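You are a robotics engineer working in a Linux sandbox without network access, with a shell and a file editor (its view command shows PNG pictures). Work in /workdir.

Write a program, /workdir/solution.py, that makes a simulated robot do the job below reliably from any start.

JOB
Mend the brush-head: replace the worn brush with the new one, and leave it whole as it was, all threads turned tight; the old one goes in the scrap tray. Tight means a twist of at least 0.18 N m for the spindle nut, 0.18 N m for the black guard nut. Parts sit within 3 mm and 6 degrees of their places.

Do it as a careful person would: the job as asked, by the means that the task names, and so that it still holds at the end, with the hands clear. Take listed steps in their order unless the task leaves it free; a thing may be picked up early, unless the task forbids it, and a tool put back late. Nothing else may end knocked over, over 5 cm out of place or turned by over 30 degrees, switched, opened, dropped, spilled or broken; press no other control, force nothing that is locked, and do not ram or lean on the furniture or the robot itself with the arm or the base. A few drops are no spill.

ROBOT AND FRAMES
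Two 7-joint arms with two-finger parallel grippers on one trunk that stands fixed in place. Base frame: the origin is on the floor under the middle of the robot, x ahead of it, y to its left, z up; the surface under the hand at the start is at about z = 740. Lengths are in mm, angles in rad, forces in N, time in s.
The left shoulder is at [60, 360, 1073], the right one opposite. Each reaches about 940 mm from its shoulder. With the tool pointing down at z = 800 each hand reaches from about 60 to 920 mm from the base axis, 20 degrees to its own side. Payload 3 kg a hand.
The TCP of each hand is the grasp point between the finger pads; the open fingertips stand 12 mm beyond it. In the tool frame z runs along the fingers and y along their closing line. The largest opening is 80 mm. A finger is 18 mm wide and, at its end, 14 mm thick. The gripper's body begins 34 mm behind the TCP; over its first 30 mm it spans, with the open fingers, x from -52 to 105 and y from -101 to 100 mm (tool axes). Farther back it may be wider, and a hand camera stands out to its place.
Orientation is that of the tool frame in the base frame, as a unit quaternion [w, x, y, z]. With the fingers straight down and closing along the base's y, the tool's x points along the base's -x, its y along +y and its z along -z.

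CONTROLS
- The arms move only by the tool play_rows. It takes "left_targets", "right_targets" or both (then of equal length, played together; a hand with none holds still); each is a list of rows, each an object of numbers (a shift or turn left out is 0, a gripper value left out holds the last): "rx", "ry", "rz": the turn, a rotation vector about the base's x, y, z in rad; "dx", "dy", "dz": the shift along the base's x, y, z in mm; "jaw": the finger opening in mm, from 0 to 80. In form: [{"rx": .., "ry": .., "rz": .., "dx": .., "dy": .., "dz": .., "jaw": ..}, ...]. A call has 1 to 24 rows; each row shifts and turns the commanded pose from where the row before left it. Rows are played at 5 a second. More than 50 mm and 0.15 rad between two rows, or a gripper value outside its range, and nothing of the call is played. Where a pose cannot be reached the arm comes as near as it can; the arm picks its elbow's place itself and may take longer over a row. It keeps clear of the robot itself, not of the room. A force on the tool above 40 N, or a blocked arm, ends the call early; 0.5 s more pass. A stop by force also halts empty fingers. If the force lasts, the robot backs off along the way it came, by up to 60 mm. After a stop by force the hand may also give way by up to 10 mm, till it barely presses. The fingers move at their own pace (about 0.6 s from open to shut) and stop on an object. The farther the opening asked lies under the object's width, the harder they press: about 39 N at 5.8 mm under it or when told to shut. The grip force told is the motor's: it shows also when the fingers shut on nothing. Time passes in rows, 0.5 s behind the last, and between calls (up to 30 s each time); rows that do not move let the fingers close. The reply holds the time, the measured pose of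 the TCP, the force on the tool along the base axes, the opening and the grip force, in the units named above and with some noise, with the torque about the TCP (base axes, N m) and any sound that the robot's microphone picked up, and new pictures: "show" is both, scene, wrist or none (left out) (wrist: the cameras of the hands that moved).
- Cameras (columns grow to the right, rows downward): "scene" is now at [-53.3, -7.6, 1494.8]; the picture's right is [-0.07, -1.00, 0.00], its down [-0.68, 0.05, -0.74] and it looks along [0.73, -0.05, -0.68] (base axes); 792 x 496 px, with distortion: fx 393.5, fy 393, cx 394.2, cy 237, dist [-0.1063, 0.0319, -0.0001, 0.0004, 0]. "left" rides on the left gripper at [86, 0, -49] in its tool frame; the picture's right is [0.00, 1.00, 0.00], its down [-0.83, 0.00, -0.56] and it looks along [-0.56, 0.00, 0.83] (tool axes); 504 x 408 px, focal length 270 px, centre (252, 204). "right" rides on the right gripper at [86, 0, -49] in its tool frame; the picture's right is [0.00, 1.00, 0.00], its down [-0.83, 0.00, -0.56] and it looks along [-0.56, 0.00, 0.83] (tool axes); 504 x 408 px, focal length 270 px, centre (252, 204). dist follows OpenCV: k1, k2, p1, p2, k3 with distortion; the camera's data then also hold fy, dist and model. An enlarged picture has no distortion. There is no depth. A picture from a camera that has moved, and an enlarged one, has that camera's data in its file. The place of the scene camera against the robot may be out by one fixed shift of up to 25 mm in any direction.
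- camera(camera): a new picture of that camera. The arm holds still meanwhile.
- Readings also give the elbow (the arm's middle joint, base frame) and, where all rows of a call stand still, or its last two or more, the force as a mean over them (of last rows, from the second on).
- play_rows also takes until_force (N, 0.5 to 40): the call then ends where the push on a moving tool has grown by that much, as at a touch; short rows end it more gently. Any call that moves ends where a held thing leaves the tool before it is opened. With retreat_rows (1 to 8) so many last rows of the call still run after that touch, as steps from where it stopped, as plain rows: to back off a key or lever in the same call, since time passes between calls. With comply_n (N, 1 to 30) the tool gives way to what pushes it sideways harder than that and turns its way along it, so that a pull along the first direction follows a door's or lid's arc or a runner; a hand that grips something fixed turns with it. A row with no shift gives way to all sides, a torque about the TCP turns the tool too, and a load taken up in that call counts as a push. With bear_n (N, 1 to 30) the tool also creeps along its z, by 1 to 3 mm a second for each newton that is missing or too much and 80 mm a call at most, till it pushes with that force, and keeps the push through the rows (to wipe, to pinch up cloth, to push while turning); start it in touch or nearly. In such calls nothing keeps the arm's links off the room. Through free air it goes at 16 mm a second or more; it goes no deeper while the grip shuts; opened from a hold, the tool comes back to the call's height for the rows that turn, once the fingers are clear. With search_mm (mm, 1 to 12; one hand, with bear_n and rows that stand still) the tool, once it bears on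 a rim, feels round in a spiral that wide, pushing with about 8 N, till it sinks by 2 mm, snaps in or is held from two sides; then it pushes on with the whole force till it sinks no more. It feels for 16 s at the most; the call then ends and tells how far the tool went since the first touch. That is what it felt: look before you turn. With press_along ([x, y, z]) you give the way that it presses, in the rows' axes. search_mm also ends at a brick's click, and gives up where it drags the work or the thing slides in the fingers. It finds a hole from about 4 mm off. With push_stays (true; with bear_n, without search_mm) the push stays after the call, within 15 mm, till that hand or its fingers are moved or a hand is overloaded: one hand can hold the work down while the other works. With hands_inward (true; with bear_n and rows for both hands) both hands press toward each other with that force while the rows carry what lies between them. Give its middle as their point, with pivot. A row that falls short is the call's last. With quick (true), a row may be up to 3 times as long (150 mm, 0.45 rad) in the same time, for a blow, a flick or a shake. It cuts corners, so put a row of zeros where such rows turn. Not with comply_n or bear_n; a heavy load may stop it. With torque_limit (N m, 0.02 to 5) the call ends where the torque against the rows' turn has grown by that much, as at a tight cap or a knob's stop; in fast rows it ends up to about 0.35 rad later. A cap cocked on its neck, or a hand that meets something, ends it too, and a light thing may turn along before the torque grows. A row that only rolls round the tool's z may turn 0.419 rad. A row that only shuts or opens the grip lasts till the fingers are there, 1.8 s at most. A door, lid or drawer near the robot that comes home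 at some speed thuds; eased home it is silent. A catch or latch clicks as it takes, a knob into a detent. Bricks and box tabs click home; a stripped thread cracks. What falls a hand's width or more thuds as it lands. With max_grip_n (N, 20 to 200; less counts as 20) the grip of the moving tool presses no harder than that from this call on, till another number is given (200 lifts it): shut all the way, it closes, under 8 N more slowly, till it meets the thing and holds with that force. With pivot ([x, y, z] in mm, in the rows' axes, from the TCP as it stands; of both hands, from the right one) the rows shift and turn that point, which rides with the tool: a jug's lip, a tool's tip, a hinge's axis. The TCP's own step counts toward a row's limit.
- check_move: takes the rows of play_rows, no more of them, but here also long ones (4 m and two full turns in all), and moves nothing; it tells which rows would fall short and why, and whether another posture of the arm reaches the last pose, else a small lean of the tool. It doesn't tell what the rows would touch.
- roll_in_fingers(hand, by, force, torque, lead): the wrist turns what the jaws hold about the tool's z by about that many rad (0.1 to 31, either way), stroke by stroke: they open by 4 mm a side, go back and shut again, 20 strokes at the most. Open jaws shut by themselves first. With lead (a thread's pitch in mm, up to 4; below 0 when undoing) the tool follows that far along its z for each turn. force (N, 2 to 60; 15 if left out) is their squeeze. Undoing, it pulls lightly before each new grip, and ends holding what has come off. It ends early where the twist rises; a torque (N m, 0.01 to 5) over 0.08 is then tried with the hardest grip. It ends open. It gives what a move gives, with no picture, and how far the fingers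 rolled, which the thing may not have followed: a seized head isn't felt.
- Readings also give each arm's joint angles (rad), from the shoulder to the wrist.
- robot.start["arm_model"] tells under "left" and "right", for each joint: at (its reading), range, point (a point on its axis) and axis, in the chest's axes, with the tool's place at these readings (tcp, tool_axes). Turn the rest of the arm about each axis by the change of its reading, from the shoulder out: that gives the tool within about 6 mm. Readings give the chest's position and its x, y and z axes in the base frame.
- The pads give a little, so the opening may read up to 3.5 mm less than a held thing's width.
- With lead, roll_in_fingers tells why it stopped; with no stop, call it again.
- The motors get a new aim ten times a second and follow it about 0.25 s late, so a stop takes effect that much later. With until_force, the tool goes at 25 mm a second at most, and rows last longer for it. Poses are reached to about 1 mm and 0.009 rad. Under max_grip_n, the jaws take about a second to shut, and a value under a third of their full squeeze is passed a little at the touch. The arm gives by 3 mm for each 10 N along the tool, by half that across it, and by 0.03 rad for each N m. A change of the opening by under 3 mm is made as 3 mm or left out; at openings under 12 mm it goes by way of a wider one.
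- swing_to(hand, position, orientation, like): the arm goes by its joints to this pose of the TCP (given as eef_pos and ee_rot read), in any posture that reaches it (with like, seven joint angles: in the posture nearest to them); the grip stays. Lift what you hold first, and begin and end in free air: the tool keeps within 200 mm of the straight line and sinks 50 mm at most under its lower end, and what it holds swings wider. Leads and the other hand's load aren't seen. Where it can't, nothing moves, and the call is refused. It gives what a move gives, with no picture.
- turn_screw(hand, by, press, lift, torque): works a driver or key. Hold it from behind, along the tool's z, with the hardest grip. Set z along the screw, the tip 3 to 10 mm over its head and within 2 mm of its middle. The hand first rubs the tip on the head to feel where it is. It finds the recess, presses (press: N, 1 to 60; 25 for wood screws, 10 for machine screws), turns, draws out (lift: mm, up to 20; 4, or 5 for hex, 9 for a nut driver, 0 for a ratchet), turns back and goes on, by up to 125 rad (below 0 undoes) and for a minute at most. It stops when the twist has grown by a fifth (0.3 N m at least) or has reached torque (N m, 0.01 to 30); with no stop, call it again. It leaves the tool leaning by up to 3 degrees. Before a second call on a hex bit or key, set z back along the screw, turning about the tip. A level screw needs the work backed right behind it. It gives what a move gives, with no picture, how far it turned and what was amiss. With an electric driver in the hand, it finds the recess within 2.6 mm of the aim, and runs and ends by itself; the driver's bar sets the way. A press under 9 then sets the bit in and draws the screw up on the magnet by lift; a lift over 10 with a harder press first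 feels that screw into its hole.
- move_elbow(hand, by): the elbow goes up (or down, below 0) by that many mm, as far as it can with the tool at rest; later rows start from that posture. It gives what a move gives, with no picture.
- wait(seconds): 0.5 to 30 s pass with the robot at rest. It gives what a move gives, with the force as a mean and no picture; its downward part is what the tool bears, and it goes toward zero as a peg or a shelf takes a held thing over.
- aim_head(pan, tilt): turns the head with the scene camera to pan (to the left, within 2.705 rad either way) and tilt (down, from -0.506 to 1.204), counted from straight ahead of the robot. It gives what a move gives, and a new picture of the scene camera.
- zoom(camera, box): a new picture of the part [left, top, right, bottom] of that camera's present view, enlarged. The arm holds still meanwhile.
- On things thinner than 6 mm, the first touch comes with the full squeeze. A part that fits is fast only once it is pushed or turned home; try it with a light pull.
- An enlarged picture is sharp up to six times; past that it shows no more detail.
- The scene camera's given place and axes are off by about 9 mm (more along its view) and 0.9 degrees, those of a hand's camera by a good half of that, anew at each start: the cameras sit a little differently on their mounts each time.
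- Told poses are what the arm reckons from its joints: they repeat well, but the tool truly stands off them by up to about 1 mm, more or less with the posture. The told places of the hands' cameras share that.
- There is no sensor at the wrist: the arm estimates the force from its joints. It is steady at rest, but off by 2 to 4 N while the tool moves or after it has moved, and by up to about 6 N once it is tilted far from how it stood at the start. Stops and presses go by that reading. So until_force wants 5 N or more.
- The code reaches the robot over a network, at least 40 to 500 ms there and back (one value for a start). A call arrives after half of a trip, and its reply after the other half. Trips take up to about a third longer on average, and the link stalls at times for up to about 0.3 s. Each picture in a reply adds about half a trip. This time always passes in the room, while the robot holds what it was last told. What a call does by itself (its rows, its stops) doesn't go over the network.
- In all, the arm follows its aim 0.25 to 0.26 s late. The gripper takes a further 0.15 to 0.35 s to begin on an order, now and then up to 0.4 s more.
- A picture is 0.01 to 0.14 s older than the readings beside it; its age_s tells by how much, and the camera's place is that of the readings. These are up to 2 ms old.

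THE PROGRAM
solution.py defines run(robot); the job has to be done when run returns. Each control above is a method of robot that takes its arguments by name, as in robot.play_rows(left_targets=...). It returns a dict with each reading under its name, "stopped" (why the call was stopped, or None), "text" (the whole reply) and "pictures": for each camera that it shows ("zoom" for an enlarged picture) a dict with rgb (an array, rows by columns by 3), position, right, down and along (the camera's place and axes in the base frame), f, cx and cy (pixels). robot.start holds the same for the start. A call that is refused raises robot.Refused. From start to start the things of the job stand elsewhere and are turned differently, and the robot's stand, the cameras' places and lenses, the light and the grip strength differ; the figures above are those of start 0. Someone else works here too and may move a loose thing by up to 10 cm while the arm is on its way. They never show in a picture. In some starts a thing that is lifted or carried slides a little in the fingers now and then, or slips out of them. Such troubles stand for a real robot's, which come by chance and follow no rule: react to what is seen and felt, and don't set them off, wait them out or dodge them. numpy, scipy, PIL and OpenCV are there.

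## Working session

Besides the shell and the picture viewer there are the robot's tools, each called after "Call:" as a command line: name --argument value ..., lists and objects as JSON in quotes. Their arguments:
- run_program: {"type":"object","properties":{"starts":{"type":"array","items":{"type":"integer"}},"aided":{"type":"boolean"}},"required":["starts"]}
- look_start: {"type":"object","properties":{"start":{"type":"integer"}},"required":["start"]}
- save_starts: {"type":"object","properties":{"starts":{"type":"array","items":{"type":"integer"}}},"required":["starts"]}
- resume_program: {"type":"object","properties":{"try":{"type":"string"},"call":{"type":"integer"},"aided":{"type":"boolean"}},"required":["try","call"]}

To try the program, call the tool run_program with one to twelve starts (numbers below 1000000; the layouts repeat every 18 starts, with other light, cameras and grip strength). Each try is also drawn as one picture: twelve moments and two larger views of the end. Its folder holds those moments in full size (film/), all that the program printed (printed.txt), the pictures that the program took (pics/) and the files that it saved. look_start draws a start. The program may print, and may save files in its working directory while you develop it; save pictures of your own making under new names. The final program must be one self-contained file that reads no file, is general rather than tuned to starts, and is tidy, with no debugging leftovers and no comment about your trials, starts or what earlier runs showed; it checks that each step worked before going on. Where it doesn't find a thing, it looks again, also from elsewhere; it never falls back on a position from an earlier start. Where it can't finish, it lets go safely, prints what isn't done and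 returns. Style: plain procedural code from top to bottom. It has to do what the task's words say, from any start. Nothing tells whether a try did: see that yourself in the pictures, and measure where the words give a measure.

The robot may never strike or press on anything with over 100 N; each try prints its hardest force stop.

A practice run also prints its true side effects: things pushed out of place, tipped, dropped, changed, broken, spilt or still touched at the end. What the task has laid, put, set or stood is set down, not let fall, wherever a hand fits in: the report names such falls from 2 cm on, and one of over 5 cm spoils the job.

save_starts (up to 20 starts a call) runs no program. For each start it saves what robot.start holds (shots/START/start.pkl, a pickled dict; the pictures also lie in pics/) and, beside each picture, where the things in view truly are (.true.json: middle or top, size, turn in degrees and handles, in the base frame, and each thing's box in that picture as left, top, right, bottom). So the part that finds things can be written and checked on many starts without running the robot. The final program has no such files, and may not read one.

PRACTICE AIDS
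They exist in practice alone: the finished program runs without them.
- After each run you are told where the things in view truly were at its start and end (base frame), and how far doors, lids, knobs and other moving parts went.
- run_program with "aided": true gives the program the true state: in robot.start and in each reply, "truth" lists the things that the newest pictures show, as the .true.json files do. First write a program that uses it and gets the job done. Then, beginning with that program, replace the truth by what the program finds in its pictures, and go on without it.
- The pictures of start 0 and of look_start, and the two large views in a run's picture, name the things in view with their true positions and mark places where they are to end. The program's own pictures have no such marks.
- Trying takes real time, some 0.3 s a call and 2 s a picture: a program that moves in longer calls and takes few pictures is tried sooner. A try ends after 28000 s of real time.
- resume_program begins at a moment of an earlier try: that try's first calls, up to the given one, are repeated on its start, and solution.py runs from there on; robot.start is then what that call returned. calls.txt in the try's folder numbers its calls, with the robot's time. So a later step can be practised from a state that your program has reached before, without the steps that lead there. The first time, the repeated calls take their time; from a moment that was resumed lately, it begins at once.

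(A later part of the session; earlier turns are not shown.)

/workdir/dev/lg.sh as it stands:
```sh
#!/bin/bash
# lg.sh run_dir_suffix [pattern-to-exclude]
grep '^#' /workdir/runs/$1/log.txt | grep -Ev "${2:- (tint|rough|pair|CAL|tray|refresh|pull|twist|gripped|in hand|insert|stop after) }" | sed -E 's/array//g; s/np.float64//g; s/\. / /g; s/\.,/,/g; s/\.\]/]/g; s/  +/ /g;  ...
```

Call:
run_program --starts '[0,2,3,5,6,7,8,9,10,11,12,14]' --aided true

```text
start 0: the program ran to its end; ended at 1557 s after 748 calls; force stops 0; side effects: none; picture: runs/021_start0/film.png
truly, at the start (base frame, mm): new brush middle [684.0, 192.0, 766.0], turned 155.0 degrees; green brush middle [659.0, -37.0, 840.0], turned -93.0 degrees; steel flange middle [659.0, -37.0, 859.0], turned -93.0 degrees; brush guard middle [659.0, -37.0, 891.0], turned -93.0 degrees; black guard nut middle [663.0, 41.0, 897.0], turned -93.0 degrees; black guard nut middle [654.0, -114.0, 897.0], turned -93.0 degrees; worn brush middle [659.0, -37.0, 800.0], turned -93.0 degrees; scrap tray top [718.0, -320.0, 756.0], turned -93.0 degrees
truly, at the end (base frame, mm): new brush middle [663.0, -38.0, 800.0], turned 145.0 degrees; green brush middle [662.0, -38.0, 840.0], turned -93.0 degrees; steel flange middle [662.0, -38.0, 859.0], turned -60.0 degrees; brush guard middle [663.0, -38.0, 891.0], turned -93.0 degrees; spindle nut middle [662.0, -38.0, 872.0], turned -21.0 degrees; black guard nut middle [667.0, 40.0, 897.0], turned 57.0 degrees; black guard nut middle [658.0, -116.0, 897.0], turned 170.0 degrees; worn brush middle [715.0, -316.0, 770.0], turned 159.0 degrees; scrap tray top [721.0, -321.0, 756.0], turned -93.0 degrees
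Setback: the left nut slipped out of the fingers.
Setback: the right nut slipped out of the fingers.
Setback: the guard slipped out of the fingers.
Setback: the flange slipped out of the fingers.
Setback: the worn brush slipped out of the fingers.
Setback: the fingers shut to 0.0 mm, which is not the worn brush.
Setback: the fingers shut to 0.0 mm, which is not the worn brush.
Setback: the left nut slipped out of the fingers.
The brush-head is mended.

start 2: the program ran to its end; ended at 1243 s after 680 calls; force stops 0; side effects: none; picture: runs/021_start2/film.png
truly, at the start (base frame, mm): new brush middle [630.0, 284.0, 766.0], turned 67.0 degrees; green brush middle [626.0, 10.0, 840.0], turned -89.0 degrees; steel flange middle [626.0, 10.0, 859.0], turned -89.0 degrees; brush guard middle [626.0, 10.0, 891.0], turned -89.0 degrees; spindle nut middle [626.0, 10.0, 872.0], turned -89.0 degrees; black guard nut middle [624.0, 88.0, 897.0], turned -89.0 degrees; black guard nut middle [628.0, -68.0, 897.0], turned -89.0 degrees; worn brush middle [626.0, 10.0, 800.0], turned -89.0 degrees; scrap tray top [708.0, -268.0, 756.0], turned -89.0 degrees; scrap tray middle [708.0, -268.0, 764.0], turned -89.0 degrees; polisher gearbox middle [626.0, 10.0, 826.0], turned -89.0 degrees; brush-head leaflet middle [885.0, 262.0, 873.0], turned -89.0 degrees; polisher kit board middle [631.0, 10.0, 751.0], turned -89.0 degrees
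truly, at the end (base frame, mm): new brush middle [626.0, 11.0, 800.0], turned 38.0 degrees; green brush middle [625.0, 12.0, 840.0], turned -82.0 degrees; steel flange middle [625.0, 12.0, 859.0], turned -179.0 degrees; brush guard middle [627.0, 11.0, 891.0], turned -89.0 degrees; spindle nut middle [626.0, 11.0, 872.0], turned 55.0 degrees; black guard nut middle [624.0, 89.0, 897.0], turned 159.0 degrees; black guard nut middle [628.0, -67.0, 897.0], turned -110.0 degrees; worn brush middle [701.0, -262.0, 770.0], turned -105.0 degrees; scrap tray top [708.0, -267.0, 756.0], turned -89.0 degrees
Setback: the guard slipped out of the fingers.
Setback: the green brush slipped out of the fingers.
Setback: the spacer slipped out of the fingers.
Setback: the left nut slipped out of the fingers.
The brush-head is mended.

start 3: the program ran to its end; ended at 2524 s after 1325 calls; force stops 0; side effects: ph nut0 is still touched; picture: runs/021_start3/film.png
truly, at the start (base frame, mm): new brush middle [728.0, 309.0, 766.0], turned -54.0 degrees; green brush middle [721.0, 73.0, 840.0], turned -77.0 degrees; steel flange middle [721.0, 73.0, 859.0], turned -77.0 degrees; brush guard middle [721.0, 73.0, 891.0], turned -77.0 degrees; black guard nut middle [703.0, 149.0, 897.0], turned -77.0 degrees; black guard nut middle [739.0, -3.0, 897.0], turned -77.0 degrees; worn brush middle [721.0, 73.0, 800.0], turned -77.0 degrees; scrap tray top [859.0, -182.0, 756.0], turned -77.0 degrees; scrap tray middle [859.0, -182.0, 764.0], turned -77.0 degrees; polisher gearbox middle [721.0, 73.0, 826.0], turned -77.0 degrees; polisher kit board middle [726.0, 74.0, 751.0], turned -77.0 degrees; brush-head leaflet middle [919.0, 391.0, 873.0], turned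 -77.0 degrees
truly, at the end (base frame, mm): new brush middle [728.0, 309.0, 766.0], turned -54.0 degrees; green brush middle [721.0, 73.0, 840.0], turned -77.0 degrees; steel flange middle [721.0, 73.0, 859.0], turned -77.0 degrees; brush guard middle [721.0, 73.0, 891.0], turned -77.0 degrees; black guard nut middle [739.0, -3.0, 897.0], turned -77.0 degrees; worn brush middle [721.0, 73.0, 800.0], turned -77.0 degrees; scrap tray top [871.0, -197.0, 756.0], turned -80.0 degrees
Setback: the left nut slipped out of the fingers.
Setback: the left nut lies where no hand can get at it.
Setback: the left nut lies where no hand can get at it.
Gave up because the left nut lies where no hand can get at it. Not done: take off the left nut; take off the right nut; take off the guard; take off the spindle nut; take off the flange; take off the green brush; take off the spacer; put the worn brush in the scrap tray; fit the new brush; fit the spacer; fit the green brush; fit the flange; fit the spindle nut; fit the guard; fit the right nut; fit the left nut.

start 5: the program ran to its end; ended at 1312 s after 653 calls; force stops 0; side effects: none; picture: runs/021_start5/film.png
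truly, at the start (base frame, mm): new brush middle [764.0, 274.0, 766.0], turned -69.0 degrees; green brush middle [663.0, -16.0, 840.0], turned -98.0 degrees; steel flange middle [663.0, -16.0, 859.0], turned -98.0 degrees; brush guard middle [663.0, -16.0, 891.0], turned -98.0 degrees; spindle nut middle [663.0, -16.0, 872.0], turned -98.0 degrees; black guard nut middle [674.0, 61.0, 897.0], turned -98.0 degrees; black guard nut middle [653.0, -93.0, 897.0], turned -98.0 degrees; worn brush middle [663.0, -16.0, 800.0], turned -98.0 degrees; scrap tray top [700.0, -304.0, 756.0], turned -98.0 degrees; scrap tray middle [700.0, -304.0, 764.0], turned -98.0 degrees; polisher gearbox middle [663.0, -16.0, 826.0], turned -98.0 degrees; polisher kit board middle [668.0, -17.0, 751.0], turned -98.0 degrees
truly, at the end (base frame, mm): new brush middle [663.0, -16.0, 800.0], turned -89.0 degrees; blue spacer middle [663.0, -16.0, 820.0], turned -80.0 degrees; green brush middle [663.0, -15.0, 840.0], turned -97.0 degrees; steel flange middle [663.0, -16.0, 859.0], turned -8.0 degrees; brush guard middle [664.0, -15.0, 891.0], turned -98.0 degrees; spindle nut middle [663.0, -16.0, 872.0], turned -24.0 degrees; black guard nut middle [674.0, 61.0, 897.0], turned 52.0 degrees; black guard nut middle [653.0, -93.0, 897.0], turned -11.0 degrees; worn brush middle [694.0, -299.0, 770.0], turned -119.0 degrees; scrap tray top [701.0, -304.0, 756.0], turned -98.0 degrees
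Setback: the spindle nut slipped out of the fingers.
Setback: the worn brush slipped out of the fingers.
The brush-head is mended.

start 6: the program ran to its end; ended at 1779 s after 958 calls; force stops 0; side effects: ph worn was dropped, not set down; ph nut was dropped, not set down; ph green was dropped, not set down; picture: runs/021_start6/film.png
truly, at the start (base frame, mm): new brush middle [756.0, 294.0, 766.0], turned -143.0 degrees; green brush middle [686.0, -15.0, 840.0], turned -97.0 degrees; steel flange middle [686.0, -15.0, 859.0], turned -97.0 degrees; brush guard middle [686.0, -15.0, 891.0], turned -97.0 degrees; spindle nut middle [686.0, -15.0, 872.0], turned -97.0 degrees; black guard nut middle [695.0, 62.0, 897.0], turned -97.0 degrees; black guard nut middle [676.0, -93.0, 897.0], turned -97.0 degrees; worn brush middle [686.0, -15.0, 800.0], turned -97.0 degrees; scrap tray top [726.0, -302.0, 756.0], turned -97.0 degrees; scrap tray middle [726.0, -302.0, 764.0], turned -97.0 degrees; polisher gearbox middle [686.0, -15.0, 826.0], turned -97.0 degrees; polisher kit board middle [691.0, -16.0, 751.0], turned -97.0 degrees
truly, at the end (base frame, mm): new brush middle [686.0, -17.0, 800.0], turned -162.0 degrees; green brush middle [687.0, -18.0, 840.0], turned -97.0 degrees; steel flange middle [687.0, -17.0, 859.0], turned -7.0 degrees; brush guard middle [686.0, -17.0, 891.0], turned -98.0 degrees; spindle nut middle [686.0, -17.0, 872.0], turned 73.0 degrees; black guard nut middle [696.0, 61.0, 897.0], turned 66.0 degrees; black guard nut middle [677.0, -94.0, 897.0], turned 62.0 degrees; worn brush middle [720.0, -299.0, 770.0], turned -105.0 degrees; scrap tray top [726.0, -303.0, 756.0], turned -97.0 degrees
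Setback: the right nut slipped out of the fingers.
Setback: the green brush slipped out of the fingers.
Setback: the spacer slipped out of the fingers.
Setback: the worn brush slipped out of the fingers.
Setback: the green brush slipped out of the fingers.
Setback: the green brush slipped out of the fingers.
Setback: the spindle nut slipped out of the fingers.
Setback: the spindle nut slipped out of the fingers.
Setback: the spindle nut has shifted in the fingers.
Setback: the spindle nut slipped out of the fingers.
The brush-head is mended.

start 7: the program ran to its end; ended at 1669 s after 940 calls; force stops 0; side effects: none; picture: runs/021_start7/film.png
truly, at the start (base frame, mm): new brush middle [651.0, 370.0, 766.0], turned -140.0 degrees; green brush middle [625.0, 72.0, 840.0], turned -90.0 degrees; steel flange middle [625.0, 72.0, 859.0], turned -90.0 degrees; brush guard middle [625.0, 72.0, 891.0], turned -90.0 degrees; spindle nut middle [625.0, 72.0, 872.0], turned -90.0 degrees; black guard nut middle [626.0, 150.0, 897.0], turned -90.0 degrees; black guard nut middle [625.0, -6.0, 897.0], turned -90.0 degrees; worn brush middle [625.0, 72.0, 800.0], turned -90.0 degrees; scrap tray top [699.0, -208.0, 756.0], turned -90.0 degrees; scrap tray middle [699.0, -208.0, 764.0], turned -90.0 degrees; polisher gearbox middle [625.0, 72.0, 826.0], turned -90.0 degrees
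truly, at the end (base frame, mm): new brush middle [627.0, 71.0, 800.0], turned -177.0 degrees; green brush middle [626.0, 71.0, 840.0], turned -90.0 degrees; steel flange middle [627.0, 71.0, 859.0], turned 180.0 degrees; brush guard middle [627.0, 71.0, 891.0], turned -90.0 degrees; black guard nut middle [627.0, 149.0, 897.0], turned -156.0 degrees; black guard nut middle [626.0, -7.0, 897.0], turned 67.0 degrees; worn brush middle [694.0, -204.0, 770.0], turned -97.0 degrees; scrap tray top [700.0, -209.0, 756.0], turned -90.0 degrees
Setback: the left nut slipped out of the fingers.
Setback: the guard slipped out of the fingers.
Setback: the guard slipped out of the fingers.
Setback: the spindle nut slipped out of the fingers.
Setback: the worn brush slipped out of the fingers.
Setback: the new brush slipped out of the fingers.
Setback: the spacer slipped out of the fingers.
Setback: the spacer slipped out of the fingers.
Setback: the green brush slipped out of the fingers.
Setback: the spindle nut slipped out of the fingers.
Setback: the right nut has shifted in the fingers.
Setback: the left nut slipped out of the fingers.
The brush-head is mended.

start 8: the program ran to its end; ended at 1194 s after 601 calls; force stops 0; side effects: ph worn was dropped, not set down; ph flange was dropped, not set down; ph brown was dropped, not set down; ph nut was dropped, not set down; ph green was dropped, not set down; picture: runs/021_start8/film.png
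truly, at the start (base frame, mm): new brush middle [663.0, 134.0, 766.0], turned -122.0 degrees; green brush middle [631.0, -67.0, 840.0], turned -94.0 degrees; steel flange middle [631.0, -67.0, 859.0], turned -94.0 degrees; brush guard middle [631.0, -67.0, 891.0], turned -94.0 degrees; spindle nut middle [631.0, -67.0, 872.0], turned -94.0 degrees; black guard nut middle [636.0, 11.0, 897.0], turned -94.0 degrees; black guard nut middle [626.0, -145.0, 897.0], turned -94.0 degrees; worn brush middle [631.0, -67.0, 800.0], turned -94.0 degrees; scrap tray top [687.0, -351.0, 756.0], turned -94.0 degrees; polisher gearbox middle [631.0, -67.0, 826.0], turned -94.0 degrees; polisher kit board middle [636.0, -67.0, 751.0], turned -94.0 degrees; scrap tray middle [687.0, -351.0, 764.0], turned -94.0 degrees
truly, at the end (base frame, mm): new brush middle [634.0, -67.0, 800.0], turned -132.0 degrees; blue spacer middle [351.0, -70.0, 752.0], turned -151.0 degrees; green brush middle [527.0, -60.0, 766.0], turned 76.0 degrees; steel flange middle [418.0, -100.0, 745.0], turned -31.0 degrees; brush guard middle [352.0, -49.0, 747.0], turned -94.0 degrees; spindle nut middle [427.0, -1.0, 747.0], turned 161.0 degrees; black guard nut middle [436.0, 76.0, 747.0], turned 18.0 degrees; black guard nut middle [416.0, -185.0, 747.0], turned 66.0 degrees; worn brush middle [684.0, -345.0, 770.0], turned -122.0 degrees; scrap tray top [690.0, -351.0, 756.0], turned -94.0 degrees; scrap tray middle [690.0, -351.0, 764.0], turned -94.0 degrees
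Setback: the right nut slipped out of the fingers.
Setback: the spindle nut slipped out of the fingers.
Setback: the flange slipped out of the fingers.
Setback: the green brush slipped out of the fingers.
Setback: the fingers shut to 0.0 mm, which is not the green brush.
Setback: the spacer slipped out of the fingers.
Setback: the worn brush slipped out of the fingers.
Setback: the new brush slipped out of the fingers.
Setback: the spacer slipped out of the fingers.
Setback: something is in the way of the spacer.
Setback: something is in the way of the spacer.
Setback: something is in the way of the spacer.
Setback: something is in the way of the spacer.
Setback: something is in the way of the spacer.
Setback: something is in the way of the spacer.
Setback: something is in the way of the spacer.
Gave up because something is in the way of the spacer. Not done: fit the spacer; fit the green brush; fit the flange; fit the spindle nut; fit the guard; fit the right nut; fit the left nut.

start 9: the program ran to its end; ended at 1386 s after 761 calls; force stops 0; side effects: ph nut was dropped, not set down; ph flange was dropped, not set down; ph guard was dropped, not set down; ph worn was dropped, not set down; picture: runs/021_start9/film.png
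truly, at the start (base frame, mm): new brush middle [739.0, 243.0, 766.0], turned 119.0 degrees; green brush middle [668.0, -17.0, 840.0], turned -96.0 degrees; steel flange middle [668.0, -17.0, 859.0], turned -96.0 degrees; brush guard middle [668.0, -17.0, 891.0], turned -96.0 degrees; spindle nut middle [668.0, -17.0, 872.0], turned -96.0 degrees; black guard nut middle [675.0, 61.0, 897.0], turned -95.0 degrees; black guard nut middle [660.0, -94.0, 897.0], turned -95.0 degrees; worn brush middle [668.0, -17.0, 800.0], turned -96.0 degrees; scrap tray top [715.0, -303.0, 756.0], turned -96.0 degrees; scrap tray middle [715.0, -303.0, 764.0], turned -96.0 degrees; polisher gearbox middle [668.0, -17.0, 826.0], turned -96.0 degrees; polisher kit board middle [673.0, -17.0, 751.0], turned -96.0 degrees
truly, at the end (base frame, mm): new brush middle [668.0, -15.0, 800.0], turned 100.0 degrees; blue spacer middle [668.0, -15.0, 820.0], turned -83.0 degrees; green brush middle [668.0, -15.0, 840.0], turned -90.0 degrees; steel flange middle [668.0, -15.0, 859.0], turned -34.0 degrees; brush guard middle [668.0, -14.0, 891.0], turned -96.0 degrees; spindle nut middle [669.0, -15.0, 872.0], turned -37.0 degrees; black guard nut middle [676.0, 62.0, 897.0], turned 57.0 degrees; black guard nut middle [661.0, -93.0, 897.0], turned -27.0 degrees; worn brush middle [710.0, -298.0, 770.0], turned -102.0 degrees; scrap tray top [716.0, -302.0, 756.0], turned -96.0 degrees
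Setback: the right nut slipped out of the fingers.
Setback: the guard slipped out of the fingers.
Setback: the spindle nut slipped out of the fingers.
Setback: the flange slipped out of the fingers.
Setback: the green brush slipped out of the fingers.
Setback: the worn brush slipped out of the fingers.
Setback: the worn brush slipped out of the fingers.
Setback: the worn brush slipped out of the fingers.
Setback: the spacer slipped out of the fingers.
The brush-head is mended.

start 10: the program ran to its end; ended at 1554 s after 863 calls; force stops 0; side effects: none; picture: runs/021_start10/film.png
truly, at the start (base frame, mm): new brush middle [742.0, 249.0, 766.0], turned -85.0 degrees; green brush middle [684.0, 65.0, 840.0], turned -83.0 degrees; steel flange middle [684.0, 65.0, 859.0], turned -83.0 degrees; brush guard middle [684.0, 65.0, 891.0], turned -83.0 degrees; spindle nut middle [684.0, 65.0, 872.0], turned -83.0 degrees; black guard nut middle [675.0, 143.0, 897.0], turned -83.0 degrees; black guard nut middle [693.0, -12.0, 897.0], turned -83.0 degrees; worn brush middle [684.0, 65.0, 800.0], turned -83.0 degrees; scrap tray top [792.0, -204.0, 756.0], turned -83.0 degrees; polisher gearbox middle [684.0, 65.0, 826.0], turned -83.0 degrees; scrap tray middle [792.0, -204.0, 764.0], turned -83.0 degrees; polisher kit board middle [689.0, 66.0, 751.0], turned -83.0 degrees
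truly, at the end (base frame, mm): new brush middle [685.0, 66.0, 800.0], turned -165.0 degrees; green brush middle [685.0, 66.0, 840.0], turned -90.0 degrees; steel flange middle [685.0, 66.0, 859.0], turned -173.0 degrees; brush guard middle [686.0, 66.0, 891.0], turned -83.0 degrees; spindle nut middle [685.0, 66.0, 872.0], turned 57.0 degrees; black guard nut middle [676.0, 143.0, 897.0], turned 6.0 degrees; black guard nut middle [694.0, -12.0, 897.0], turned -117.0 degrees; worn brush middle [788.0, -199.0, 770.0], turned -89.0 degrees; scrap tray top [792.0, -204.0, 756.0], turned -83.0 degrees
Setback: the left nut slipped out of the fingers.
Setback: the green brush slipped out of the fingers.
Setback: the green brush slipped out of the fingers.
Setback: the worn brush slipped out of the fingers.
Setback: the new brush slipped out of the fingers.
Setback: the flange slipped out of the fingers.
Setback: the left nut slipped out of the fingers.
The brush-head is mended.

start 11: the program ran to its end; ended at 1583 s after 859 calls; force stops 0; side effects: none; picture: runs/021_start11/film.png
truly, at the start (base frame, mm): new brush middle [758.0, 248.0, 766.0], turned -128.0 degrees; green brush middle [783.0, 45.0, 840.0], turned -78.0 degrees; steel flange middle [783.0, 45.0, 859.0], turned -78.0 degrees; brush guard middle [783.0, 45.0, 891.0], turned -78.0 degrees; spindle nut middle [783.0, 45.0, 872.0], turned -78.0 degrees; black guard nut middle [766.0, 121.0, 897.0], turned -78.0 degrees; black guard nut middle [799.0, -31.0, 897.0], turned -78.0 degrees; worn brush middle [783.0, 45.0, 800.0], turned -78.0 degrees; scrap tray top [916.0, -212.0, 756.0], turned -78.0 degrees
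truly, at the end (base frame, mm): new brush middle [782.0, 45.0, 800.0], turned -129.0 degrees; green brush middle [782.0, 46.0, 840.0], turned -78.0 degrees; steel flange middle [781.0, 45.0, 859.0], turned -122.0 degrees; brush guard middle [781.0, 45.0, 891.0], turned -78.0 degrees; spindle nut middle [782.0, 45.0, 872.0], turned 62.0 degrees; black guard nut middle [765.0, 121.0, 897.0], turned 80.0 degrees; black guard nut middle [799.0, -31.0, 897.0], turned 39.0 degrees; worn brush middle [906.0, -210.0, 770.0], turned -108.0 degrees; scrap tray top [915.0, -212.0, 756.0], turned -78.0 degrees
Setback: the left nut slipped out of the fingers.
Setback: the spacer slipped out of the fingers.
Setback: the flange slipped out of the fingers.
Setback: the flange slipped out of the fingers.
Setback: the spindle nut slipped out of the fingers.
The brush-head is mended.

start 12: the program ran to its end; ended at 1204 s after 647 calls; force stops 0; side effects: none; picture: runs/021_start12/film.png
truly, at the start (base frame, mm): new brush middle [667.0, 386.0, 766.0], turned -147.0 degrees; green brush middle [704.0, 89.0, 840.0], turned -78.0 degrees; steel flange middle [704.0, 89.0, 859.0], turned -78.0 degrees; brush guard middle [704.0, 89.0, 891.0], turned -78.0 degrees; spindle nut middle [704.0, 89.0, 872.0], turned -78.0 degrees; black guard nut middle [689.0, 165.0, 897.0], turned -78.0 degrees; black guard nut middle [720.0, 12.0, 897.0], turned -78.0 degrees; worn brush middle [704.0, 89.0, 800.0], turned -78.0 degrees; scrap tray top [835.0, -170.0, 756.0], turned -78.0 degrees; brush-head leaflet middle [910.0, 377.0, 873.0], turned -78.0 degrees; polisher gearbox middle [704.0, 89.0, 826.0], turned -78.0 degrees; scrap tray middle [835.0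, -170.0, 764.0], turned -78.0 degrees
truly, at the end (base frame, mm): new brush middle [667.0, 387.0, 766.0], turned -147.0 degrees; green brush middle [704.0, 89.0, 840.0], turned -78.0 degrees; steel flange middle [704.0, 89.0, 859.0], turned -78.0 degrees; brush guard middle [429.0, 38.0, 747.0], turned -170.0 degrees; spindle nut middle [704.0, 89.0, 872.0], turned -78.0 degrees; black guard nut middle [477.0, 176.0, 747.0], turned 34.0 degrees; black guard nut middle [521.0, -84.0, 747.0], turned 34.0 degrees; worn brush middle [704.0, 89.0, 800.0], turned -78.0 degrees; scrap tray top [835.0, -170.0, 756.0], turned -78.0 degrees
Setback: the guard slipped out of the fingers.
Setback: the guard slipped out of the fingers.
Setback: the guard could not be laid aside.
Setback: the guard slipped out of the fingers.
Setback: the guard slipped out of the fingers.
Setback: the guard slipped out of the fingers.
Setback: the guard could not be laid aside.
Setback: the guard slipped out of the fingers.
Gave up because the guard slipped out of the fingers. Not done: take off the guard; take off the spindle nut; take off the flange; take off the green brush; take off the spacer; put the worn brush in the scrap tray; fit the new brush; fit the spacer; fit the green brush; fit the flange; fit the spindle nut; fit the guard; fit the right nut; fit the left nut.

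start 14: the program ran to its end; ended at 1300 s after 641 calls; force stops 0; side effects: none; picture: runs/021_start14/film.png
truly, at the start (base frame, mm): new brush middle [726.0, 122.0, 766.0], turned -169.0 degrees; green brush middle [652.0, -47.0, 840.0], turned -93.0 degrees; steel flange middle [652.0, -47.0, 859.0], turned -93.0 degrees; brush guard middle [652.0, -47.0, 891.0], turned -93.0 degrees; spindle nut middle [652.0, -47.0, 872.0], turned -93.0 degrees; black guard nut middle [656.0, 31.0, 897.0], turned -93.0 degrees; black guard nut middle [648.0, -125.0, 897.0], turned -93.0 degrees; worn brush middle [652.0, -47.0, 800.0], turned -93.0 degrees; scrap tray top [712.0, -330.0, 756.0], turned -93.0 degrees; scrap tray middle [712.0, -330.0, 764.0], turned -93.0 degrees; brush-head leaflet middle [924.0, 179.0, 873.0], turned -93.0 degrees
truly, at the end (base frame, mm): new brush middle [653.0, -45.0, 800.0], turned 141.0 degrees; green brush middle [653.0, -45.0, 840.0], turned -93.0 degrees; steel flange middle [653.0, -45.0, 859.0], turned 33.0 degrees; brush guard middle [652.0, -45.0, 891.0], turned -94.0 degrees; spindle nut middle [653.0, -45.0, 872.0], turned -20.0 degrees; black guard nut middle [657.0, 33.0, 897.0], turned 57.0 degrees; black guard nut middle [648.0, -123.0, 897.0], turned -115.0 degrees; worn brush middle [707.0, -323.0, 770.0], turned -115.0 degrees; scrap tray top [712.0, -329.0, 756.0], turned -93.0 degrees
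Setback: the left nut slipped out of the fingers.
Setback: the flange slipped out of the fingers.
Setback: the guard slipped out of the fingers.
The brush-head is mended.
```

```bash
cd /workdir; for s in 0 2 5 6 7 8 9 10 11 14; do echo "== $s: $(grep -E 'INJECT|SETBACK' runs/021_start$s/log.txt | sed -E 's/^# \[[0-9]+\|([0-9]+)\] /\1 /; s/SETBACK the //; s/ slipped out of the fingers/ slip/; s/INJECT .*/I/' | cut -c1-30 | tr '\n' ';')"; done; ls runs/021_start6 | grep -v fit
```

```text
== 0: 100 I;101 left nut slip;163 I;164 right nut slip;204 I;205 guard slip;295 I;296 flange slip;344 I;345 worn brush slip;371 fingers shut to 0.0 mm, wh;390 fingers shut to 0.0 mm, wh;672 I;673 left nut slip;
== 2: 167 I;168 guard slip;294 I;295 green brush slip;386 I;387 spacer slip;608 I;609 left nut slip;
== 5: 221 I;222 spindle nut slip;287 I;288 worn brush slip;
== 6: 150 I;151 right nut slip;262 I;263 green brush slip;284 I;285 spacer slip;305 I;306 worn brush slip;570 I;571 green brush slip;594 I;595 green brush slip;659 I;660 spindle nut slip;685 I;686 spindle nut slip;713 spindle nut has shifted in;751 I;752 spindle nut slip;
== 7: 93 I;94 left nut slip;183 guard slip;240 I;241 guard slip;311 I;312 spindle nut slip;405 I;406 worn brush slip;445 I;446 new brush slip;503 I;504 spacer slip;527 spacer slip;570 I;571 green brush slip;647 I;648 spindle nut slip;766 right nut has shifted in t;864 left nut slip;
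== 8: 157 I;158 right nut slip;228 I;229 spindle nut slip;250 I;251 flange slip;271 I;272 green brush slip;291 fingers shut to 0.0 mm, wh;348 I;349 spacer slip;383 I;384 worn brush slip;429 I;430 new brush slip;473 I;474 spacer slip;499 SETBACK something is in th;516 SETBACK something is in th;532 SETBACK something is in th;549 SETBACK something is in th;566 SETBACK something is in th;582 SETBACK something is in th;600 SETBACK something is in th;
== 9: 149 I;150 right nut slip;170 I;171 guard slip;251 I;252 spindle nut slip;288 I;289 flange slip;310 I;311 green brush slip;368 I;369 worn brush slip;391 I;392 worn brush slip;415 I;416 worn brush slip;492 I;493 spacer slip;
== 10: 108 left nut slip;269 green brush slip;304 green brush slip;364 I;365 worn brush slip;448 I;449 new brush slip;536 I;537 flange slip;734 I;735 left nut slip;
== 11: 102 I;103 left nut slip;383 I;384 spacer slip;465 I;466 flange slip;492 I;493 flange slip;553 I;554 spindle nut slip;
== 14: 101 I;102 left nut slip;245 I;246 flange slip;471 I;472 guard slip;
calls.txt
film
film.png
log.txt
pics
printed.txt
solution.py
```

```bash
cd /workdir; cat > dev/fs.py <<'E'
import re,sys,glob,numpy as np
np.set_printoptions(suppress=True,precision=1)
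for f in sorted(glob.glob(f'/workdir/runs/{sys.argv[1]}/log.txt')):
    out=[];fal=[]
    for l in open(f):
        m=re.match(r'# \[\d+\|(\d+)\] FIT (\D+) ([\d.]+) \[([^\]]*)\] tilt ([\d.]+) (\[.*\)\]) (\w+) \[([^\]]*)\](.*)',l)
        if not m: continue
        p=np.array(m[8].split(),float); T=[(np.array(a.split(),float),int(t)) for a,t in re.findall(r'T\[([^\]]*)\]y-?\d+t(\d+)',m[9])]
        c,t=min(T,key=lambda x:np.linalg.norm(x[0]-p)) if T else (p+99,0)
        if m[2]=='guard': c=c-[0,0,4*np.cos(np.radians(t))]
        e=np.linalg.norm(c-p); te=abs(float(m[5])-t); te=min(te,abs(180-float(m[5])-t)) if m[2]=='spacer' else te
        if e<12: out.append(f"{m[1]}:{m[2][:3]} q{m[3][1:]} t{t}"+(f" E{e:.0f}/{te:.0f}" if e>2.5 or te>5 else '')+('' if m[7]=='True' else ' IMPL'))
        elif float(m[3])>.15 and m[7]=='True': out.append(f"{m[1]}:{m[2][:3]} FALSE q{m[3][1:]} e{e:.0f}")
        else: fal.append(m[1])
    print(f.split('/')[3],'; '.join(out),'| rejected',len(fal))
E
python dev/fs.py '021_*'
```

```text
021_start0 47:new q.58 t0; 112:lef q.57 t0; 175:rig q.58 t0; 217:gua q.63 t0; 225:gua q.64 t0; 308:fla q.57 t0; 356:wor q.38 t178; 364:wor q.35 t178; 382:wor q.37 t178; 401:wor q.36 t178; 427:wor q.38 t0; 686:lef q.61 t0 | rejected 0
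021_start10 46:new q.59 t0; 54:new q.58 t0; 119:lef q.58 t0; 280:gre FALSE q.18 e29; 288:gre q.38 t0; 296:gre q.45 t0; 318:gre q.42 t0; 326:gre q.44 t0; 392:wor q.42 t1; 462:new q.37 t0; 470:new q.38 t0; 488:spa q.63 t0; 549:fla q.55 t0; 749:lef q.53 t180; 773:lef q.41 t90; 795:lef q.53 t0 | rejected 1
021_start11 50:new q.59 t0; 116:lef q.59 t0; 404:spa q.55 t31; 477:fla q.55 t0; 506:fla q.45 t0; 568:spi q.45 t0; 576:spi q.52 t0 | rejected 1
021_start12 46:new q.51 t0; 180:gua q.57 t164; 189:gua q.69 t164; 227:gua q.53 t0; 237:gua q.64 t0; 289:gua q.5 t0; 297:gua q.61 t0; 386:gua q.51 t0; 394:gua q.62 t0; 417:gua q.48 t0; 425:gua q.62 t0; 445:gua q.49 t0; 453:gua q.61 t0; 503:gua q.48 t0; 511:gua q.63 t0; 602:gua q.48 t0; 610:gua q.63 t0 | rejected 1
021_start14 50:new q.6 t0; 113:lef q.59 t0; 257:fla q.56 t0; 484:gua q.62 t0; 492:gua q.64 t0 | rejected 0
021_start2 46:new q.6 t0; 197:gua q.53 t0; 205:gua q.56 t0; 308:gre q.64 t0; 360:new q.58 t0; 399:spa q.64 t0; 622:lef q.54 t0 | rejected 2
021_start3 50:new q.64 t0; 277:lef q.51 t0 IMPL; 306:lef FALSE q.17 e223; 337:lef q.22 t0 E2/168 IMPL; 346:lef q.52 t0 IMPL; 381:lef q.5 t0 IMPL; 410:lef FALSE q.16 e239; 420:lef FALSE q.19 e145; 516:lef FALSE q.17 e154; 614:lef q.5 t0 IMPL; 631:lef FALSE q.2 e155; 696:lef q.51 t0 IMPL; 832:lef q.48 t0 IMPL; 850:lef FALSE q.18 e146; 903:lef FALSE q.16 e142; 939:lef q.52 t0 IMPL; 978:lef FALSE q.2 e155; 1135:lef FALSE q.2 e155; 1143:lef q.5 t0 IMPL; 1237:lef FALSE q.21 e154; 1257:lef FALSE q.16 e227 | rejected 81
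021_start5 48:new q.62 t0; 234:spi q.47 t0; 299:wor q.39 t19; 359:new q.46 t0; 367:new q.47 t0; 383:spa q.68 t0 | rejected 0
021_start6 47:new q.57 t0; 162:rig q.54 t0; 275:gre q.57 t0; 297:spa q.68 t0; 327:wor q.29 t0; 336:wor q.3 t0; 356:wor q.31 t0; 364:wor q.31 t0; 372:wor q.3 t0; 401:wor q.27 t0; 409:wor q.3 t0; 430:wor q.3 t0; 438:wor q.29 t0; 496:wor q.29 t0; 506:wor q.32 t0; 584:gre q.56 t0; 607:gre q.58 t0; 672:spi q.58 t0; 697:spi q.57 t0; 735:spi q.57 t0; 763:spi q.48 t0; 771:spi q.47 t0 | rejected 8
021_start7 46:new q.61 t0; 107:lef q.6 t0; 194:gua q.57 t0; 202:gua q.65 t0; 222:gua q.56 t0; 230:gua q.63 t0; 255:gua q.56 t0; 263:gua q.63 t0; 326:spi q.51 t0; 334:spi q.53 t0; 417:wor q.44 t0; 457:new q.58 t0; 476:new q.6 t0; 516:spa q.66 t0; 542:spa q.66 t0; 584:gre q.64 t0; 661:spi q.5 t0; 669:spi q.56 t0; 785:rig q.55 t0; 877:lef q.61 t0 | rejected 0
021_start8 49:new q.65 t0; 169:rig q.58 t0; 241:spi q.52 t0; 262:fla q.55 t0; 285:gre q.67 t180; 302:gre q.67 t180; 327:gre q.63 t0; 361:spa q.39 t0; 395:wor q.31 t0; 403:wor q.33 t0; 441:new q.61 t0; 494:spa q.71 t0; 510:spa q.7 t0; 527:spa q.7 t0; 543:spa q.71 t0; 561:spa q.7 t0; 577:spa q.71 t0; 595:spa q.69 t0 | rejected 0
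021_start9 48:new q.52 t0; 161:rig q.6 t0; 184:gua q.61 t0; 194:gua q.6 t0; 263:spi q.47 t0; 301:fla q.52 t0; 322:gre FALSE q.2 e34; 330:gre q.47 t0; 380:wor q.43 t0; 404:wor q.45 t0; 429:wor q.39 t19; 505:spa q.38 t0; 513:spa q.35 t0 | rejected 0
```

```bash
cd /workdir; X=" (tint|rough|pair|CAL|tray|refresh|pull|twist|gripped|in hand|insert|stop after|RESYNC|elbow|suspects) "; dev/lg.sh 021_start12 "$X" 300 | sed -E 's/\[\([-0-9]+, .*\)\] (True|False)/\1/' | sed -n '13,42p' | cut -c1-200; echo; dev/lg.sh 021_start8 "$X" 300 | sed -E 's/\[\([-0-9]+, .*\)\] (True|False)/\1/' | grep -A6 '|473\]'| cut -c1-200; grep -E '^\[[0-9.]+\|49[6-9]\]' runs/021_start8/log.txt | cut -c1-260;  dev/lg.sh 021_start3 "$X" 300 | sed -E 's/\[\([-0-9]+, .*\)\] (True|False)/\1/' | grep -Ev 'FIT left nut 0\.(0|1)' | sed -n '4,24p' | cut -c1-200
```

```text
[287|158] ===== take_off guard
[301|166] best of 27 0 left [-0 -280 13] [-79 -0 0] room 8.0 merit 8.0
[304|168] SETBACK the guard slipped out of the fingers
[322|180] FIT guard 0.57 [-15.8 -161.2 16.3] tilt 164.0 True [543.4 71.8 756.4] T[544 72 753]y-91t164
[341|189] FIT guard 0.69 [-14.2 -160.8 16.4] tilt 164.0 True [543.8 71.3 757.3] T[544 72 753]y-91t164
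[353|191] best of 52 0 right [62.19 -181.33 26.31] [89 -22 -16] room 7.9 merit -3.6
[365|196] rescue guard 47.8 48 [0.44 0.66 1.68] T[545 72 753]y-91t164
[367|198] best of 37 0 right [176.19 -149.27 170.93] [172 90 0] room 8.0 merit 7.3
[382|202] set down guard [-0.15 -0.85 -1.64] T[639 -122 842]y171t67
[398|208] SWING True [0.21 -0.51 -0.43 2.46 -0.23 1.16 -0.09] None
[406|216] FIT guard 0.19 [26 -41.6 8.1] tilt 94.0 False [668.6 55.3 749.1] T[630 -123 759]y173t0
[429|227] FIT guard 0.53 [192.5 -116.1 14.3] tilt 1.0 True [629.2 -123.3 754.4] T[630 -123 759]y173t0
[447|237] FIT guard 0.64 [192.6 -116.1 14.7] tilt 0.0 True [629.3 -123.4 754.8] T[630 -123 759]y173t0
[447|238] best of 88 0 right [192.58 -116.06 27.68] [173 25 -0] room 8.0 merit 4.6
[465|242] rescue guard 47.8 48 [0.33 -0.53 0.11] T[629 -124 759]y173t0
[466|244] best of 24 0 right [0 -280 15.68] [192 25 0] room 8.0 merit 8.0
[474|247] set down guard [0.15 -0.46 0.21] T[430 32 747]y-169t0
[477|250] spot guard 0.64 [-0.19 -0.39 0 ] [0.34 -280.26 6 ] -168.8 T[430 32 747]y-169t0 [429.96 32.17 746.11]
[486|253] best of 96 0 left [1.66 -280.14 14.86] [-169 25 -0] room 8.0 merit 5.5
[498|258] rescue guard 47.8 48 [-0.46 0.03 -0.09] T[430 33 747]y-169t0
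[500|260] best of 23 0 left [-0 -280 15.68] [-169 25 0] room 8.0 merit 8.0
[507|263] set down guard [-0.37 0.67 -1.2 ] T[430 35 747]y-169t0
[510|266] spot guard 0.64 [0.3 -0.4 0 ] [0.45 -279.78 6 ] -169.1 T[430 34 747]y-169t0 [430.07 33.43 746.93]
[510|267] best of 98 0 left [0.45 -279.78 15.68] [-169 25 -0] room 8.0 merit 5.5
[520|271] rescue guard 47.8 48 [0.23 -0.93 -0.4 ] T[430 33 747]y-169t0
[522|273] best of 23 0 left [-0 -280 15.68] [-169 25 0] room 8.0 merit 8.0
[526|276] INJECT guard
[530|277] SETBACK the guard slipped out of the fingers
[546|289] FIT guard 0.5 [0.8 -279.4 2.1] tilt 0.0 True [430.5 33.1 743.1] T[430 34 747]y-169t0
[563|297] FIT guard 0.61 [0.6 -279.7 1.9] tilt 0.0 True [430.2 33.3 742.9] T[430 34 747]y-169t0

[936|473] INJECT spacer
[942|474] SETBACK the spacer slipped out of the fingers
[979|494] FIT spacer 0.71 [23.4 -282.9 13.1] tilt 2.0 True [351 -69.8 753.9] T[351 -70 752]y-151t0
[979|495] best of 46 0 right [23.34 -282.7 20.84] [86 0 -0] room -0.4 merit -1.7
[993|499] SETBACK something is in the way of the spacer
[1008|510] FIT spacer 0.7 [23.5 -282.9 13 ] tilt 178.0 True [351.1 -69.8 753.8] T[351 -70 752]y-151t0
[1017|512] best of 45 0 left [22.4 -282.35 21.1 ] [-94 0 -0] room -0.5 merit -2.2
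[986.5|496] r n=6  at [  24.43 -282.79  210.44] e=[-0.16 -1.08  0.44] yaw=86 lean=0 eR=[ 0.  3. -4.] F=[ 2.1  2.5 -0.1] Tz=-0.14 w=47.9 g=0.0 q=[ 0.45 -0.23  0.35  2.66  0.12  0.7  -0.8 ]  
[988.3|497] r n=5  at [  24.65 -283.07   51.04] e=[-0.46 -1.28  0.2 ] yaw=86 lean=0 eR=[-1.  1. -4.] F=[1.9 0.9 0.3] Tz=0.15 w=47.9 g=0.1 q=[ 0.47  0.27  0.24  2.66 -0.29  0.23 -0.5 ]  
[991.6|498] r n=12 {'until_force': 6} at [  24.03 -282.82   25.74] e=[-0.16 -0.68  4.9 ] yaw=86 lean=0 eR=[-3.  0. -4.] F=[2.8 2.6 0.1] Tz=0.07 w=47.9 g=0.1 q=[ 0.54  0.36  0.16  2.63 -0.36  0.16 -0.44] stopped in row 12 (right hand): the force on the tool cha
[992.9|499] r n=2 {'until_force': 9} at [  24.02 -282.72   25.74] e=[-0.06 -0.68  4.9 ] yaw=86 lean=0 eR=[-0. -0.  0.] F=[2.  2.3 1. ] Tz=-0.03 w=47.9 g=0.1 q=[ 0.54  0.36  0.16  2.63 -0.36  0.16 -0.44] stopped in row 2 (right hand): the force on the tool chan
[170|96] free after 6.75
[172|98] best of 27 0 left [-130 -205 14] [-76 -0 0] room 8.0 merit 8.0
[172|99] INJECT left nut
[176|100] SETBACK the left nut slipped out of the fingers
[252|145] FIT left nut 0.29 [-230.8 61.1 28.1] tilt 16.0 False [726.8 311.9 768.3] T[57 102 147]y-174t180 T[739 -3 897]y-77t0
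[500|277] FIT left nut 0.51 [78 -0.1 157 ] tilt 1.0 False [739.5 -3.3 897.2] T[57 102 147]y-174t180 T[739 -3 897]y-77t0
[580|320] none of 0
[580|321] best of 2 0 right [209.7 92.09 35.29] [173 22 0] room -2.6 merit -4.1
[593|325] dragged left nut [25.53 -25.38 15.86] [-2.2 1.1 1.9] T[57 102 147]y-174t180 T[739 -3 897]y-77t0
[612|337] FIT left nut 0.22 [77.7 0.6 157.5] tilt 168.0 False [740.6 -2.2 897.8] T[57 102 147]y-174t180 T[739 -3 897]y-77t0
[632|346] FIT left nut 0.52 [77.8 -0.5 156.9] tilt 3.0 False [739.1 -3.2 897.1] T[57 102 147]y-174t180 T[739 -3 897]y-77t0
[686|368] SWING True [-0.35 -0.46 0.07 2.46 0.03 1.14 -0.3 ] None
[699|381] FIT left nut 0.5 [77.8 -0.2 157 ] tilt 2.0 False [739.4 -3.1 897.3] T[57 102 147]y-174t180 T[739 -3 897]y-77t0
[1061|573] FIT left nut 0.31 [-226.4 56.9 29.4] tilt 24.0 False [723.8 306.6 769.6] T[57 102 147]y-174t180 T[739 -3 897]y-77t0
[1061|573] none of 0
[1061|574] best of 11 0 left [66.53 -71.44 54.65] [-176 45 0] room 1.9 merit -0.6
[1085|580] dragged left nut [-32.63 -15.22 -5.43] [0.2 0.5 0.2] T[57 102 147]y-174t180 T[739 -3 897]y-77t0
[1150|614] FIT left nut 0.5 [77.9 -0.2 157.3] tilt 2.0 False [739.4 -3.2 897.5] T[57 102 147]y-174t180 T[739 -3 897]y-77t0
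[1178|631] FIT left nut 0.2 [62.6 -56.9 13.1] tilt 116.0 True [680.7 -1.4 753.3] T[57 102 147]y-174t180 T[739 -3 897]y-77t0
[1302|696] FIT left nut 0.51 [78 -0.3 157 ] tilt 2.0 False [739.3 -3.3 897.3] T[57 102 147]y-174t180 T[739 -3 897]y-77t0
[1498|798] FIT left nut 0.3 [-228.5 61.1 27.7] tilt 5.0 False [727.3 309.6 767.9] T[57 102 147]y-174t180 T[739 -3 897]y-77t0
```

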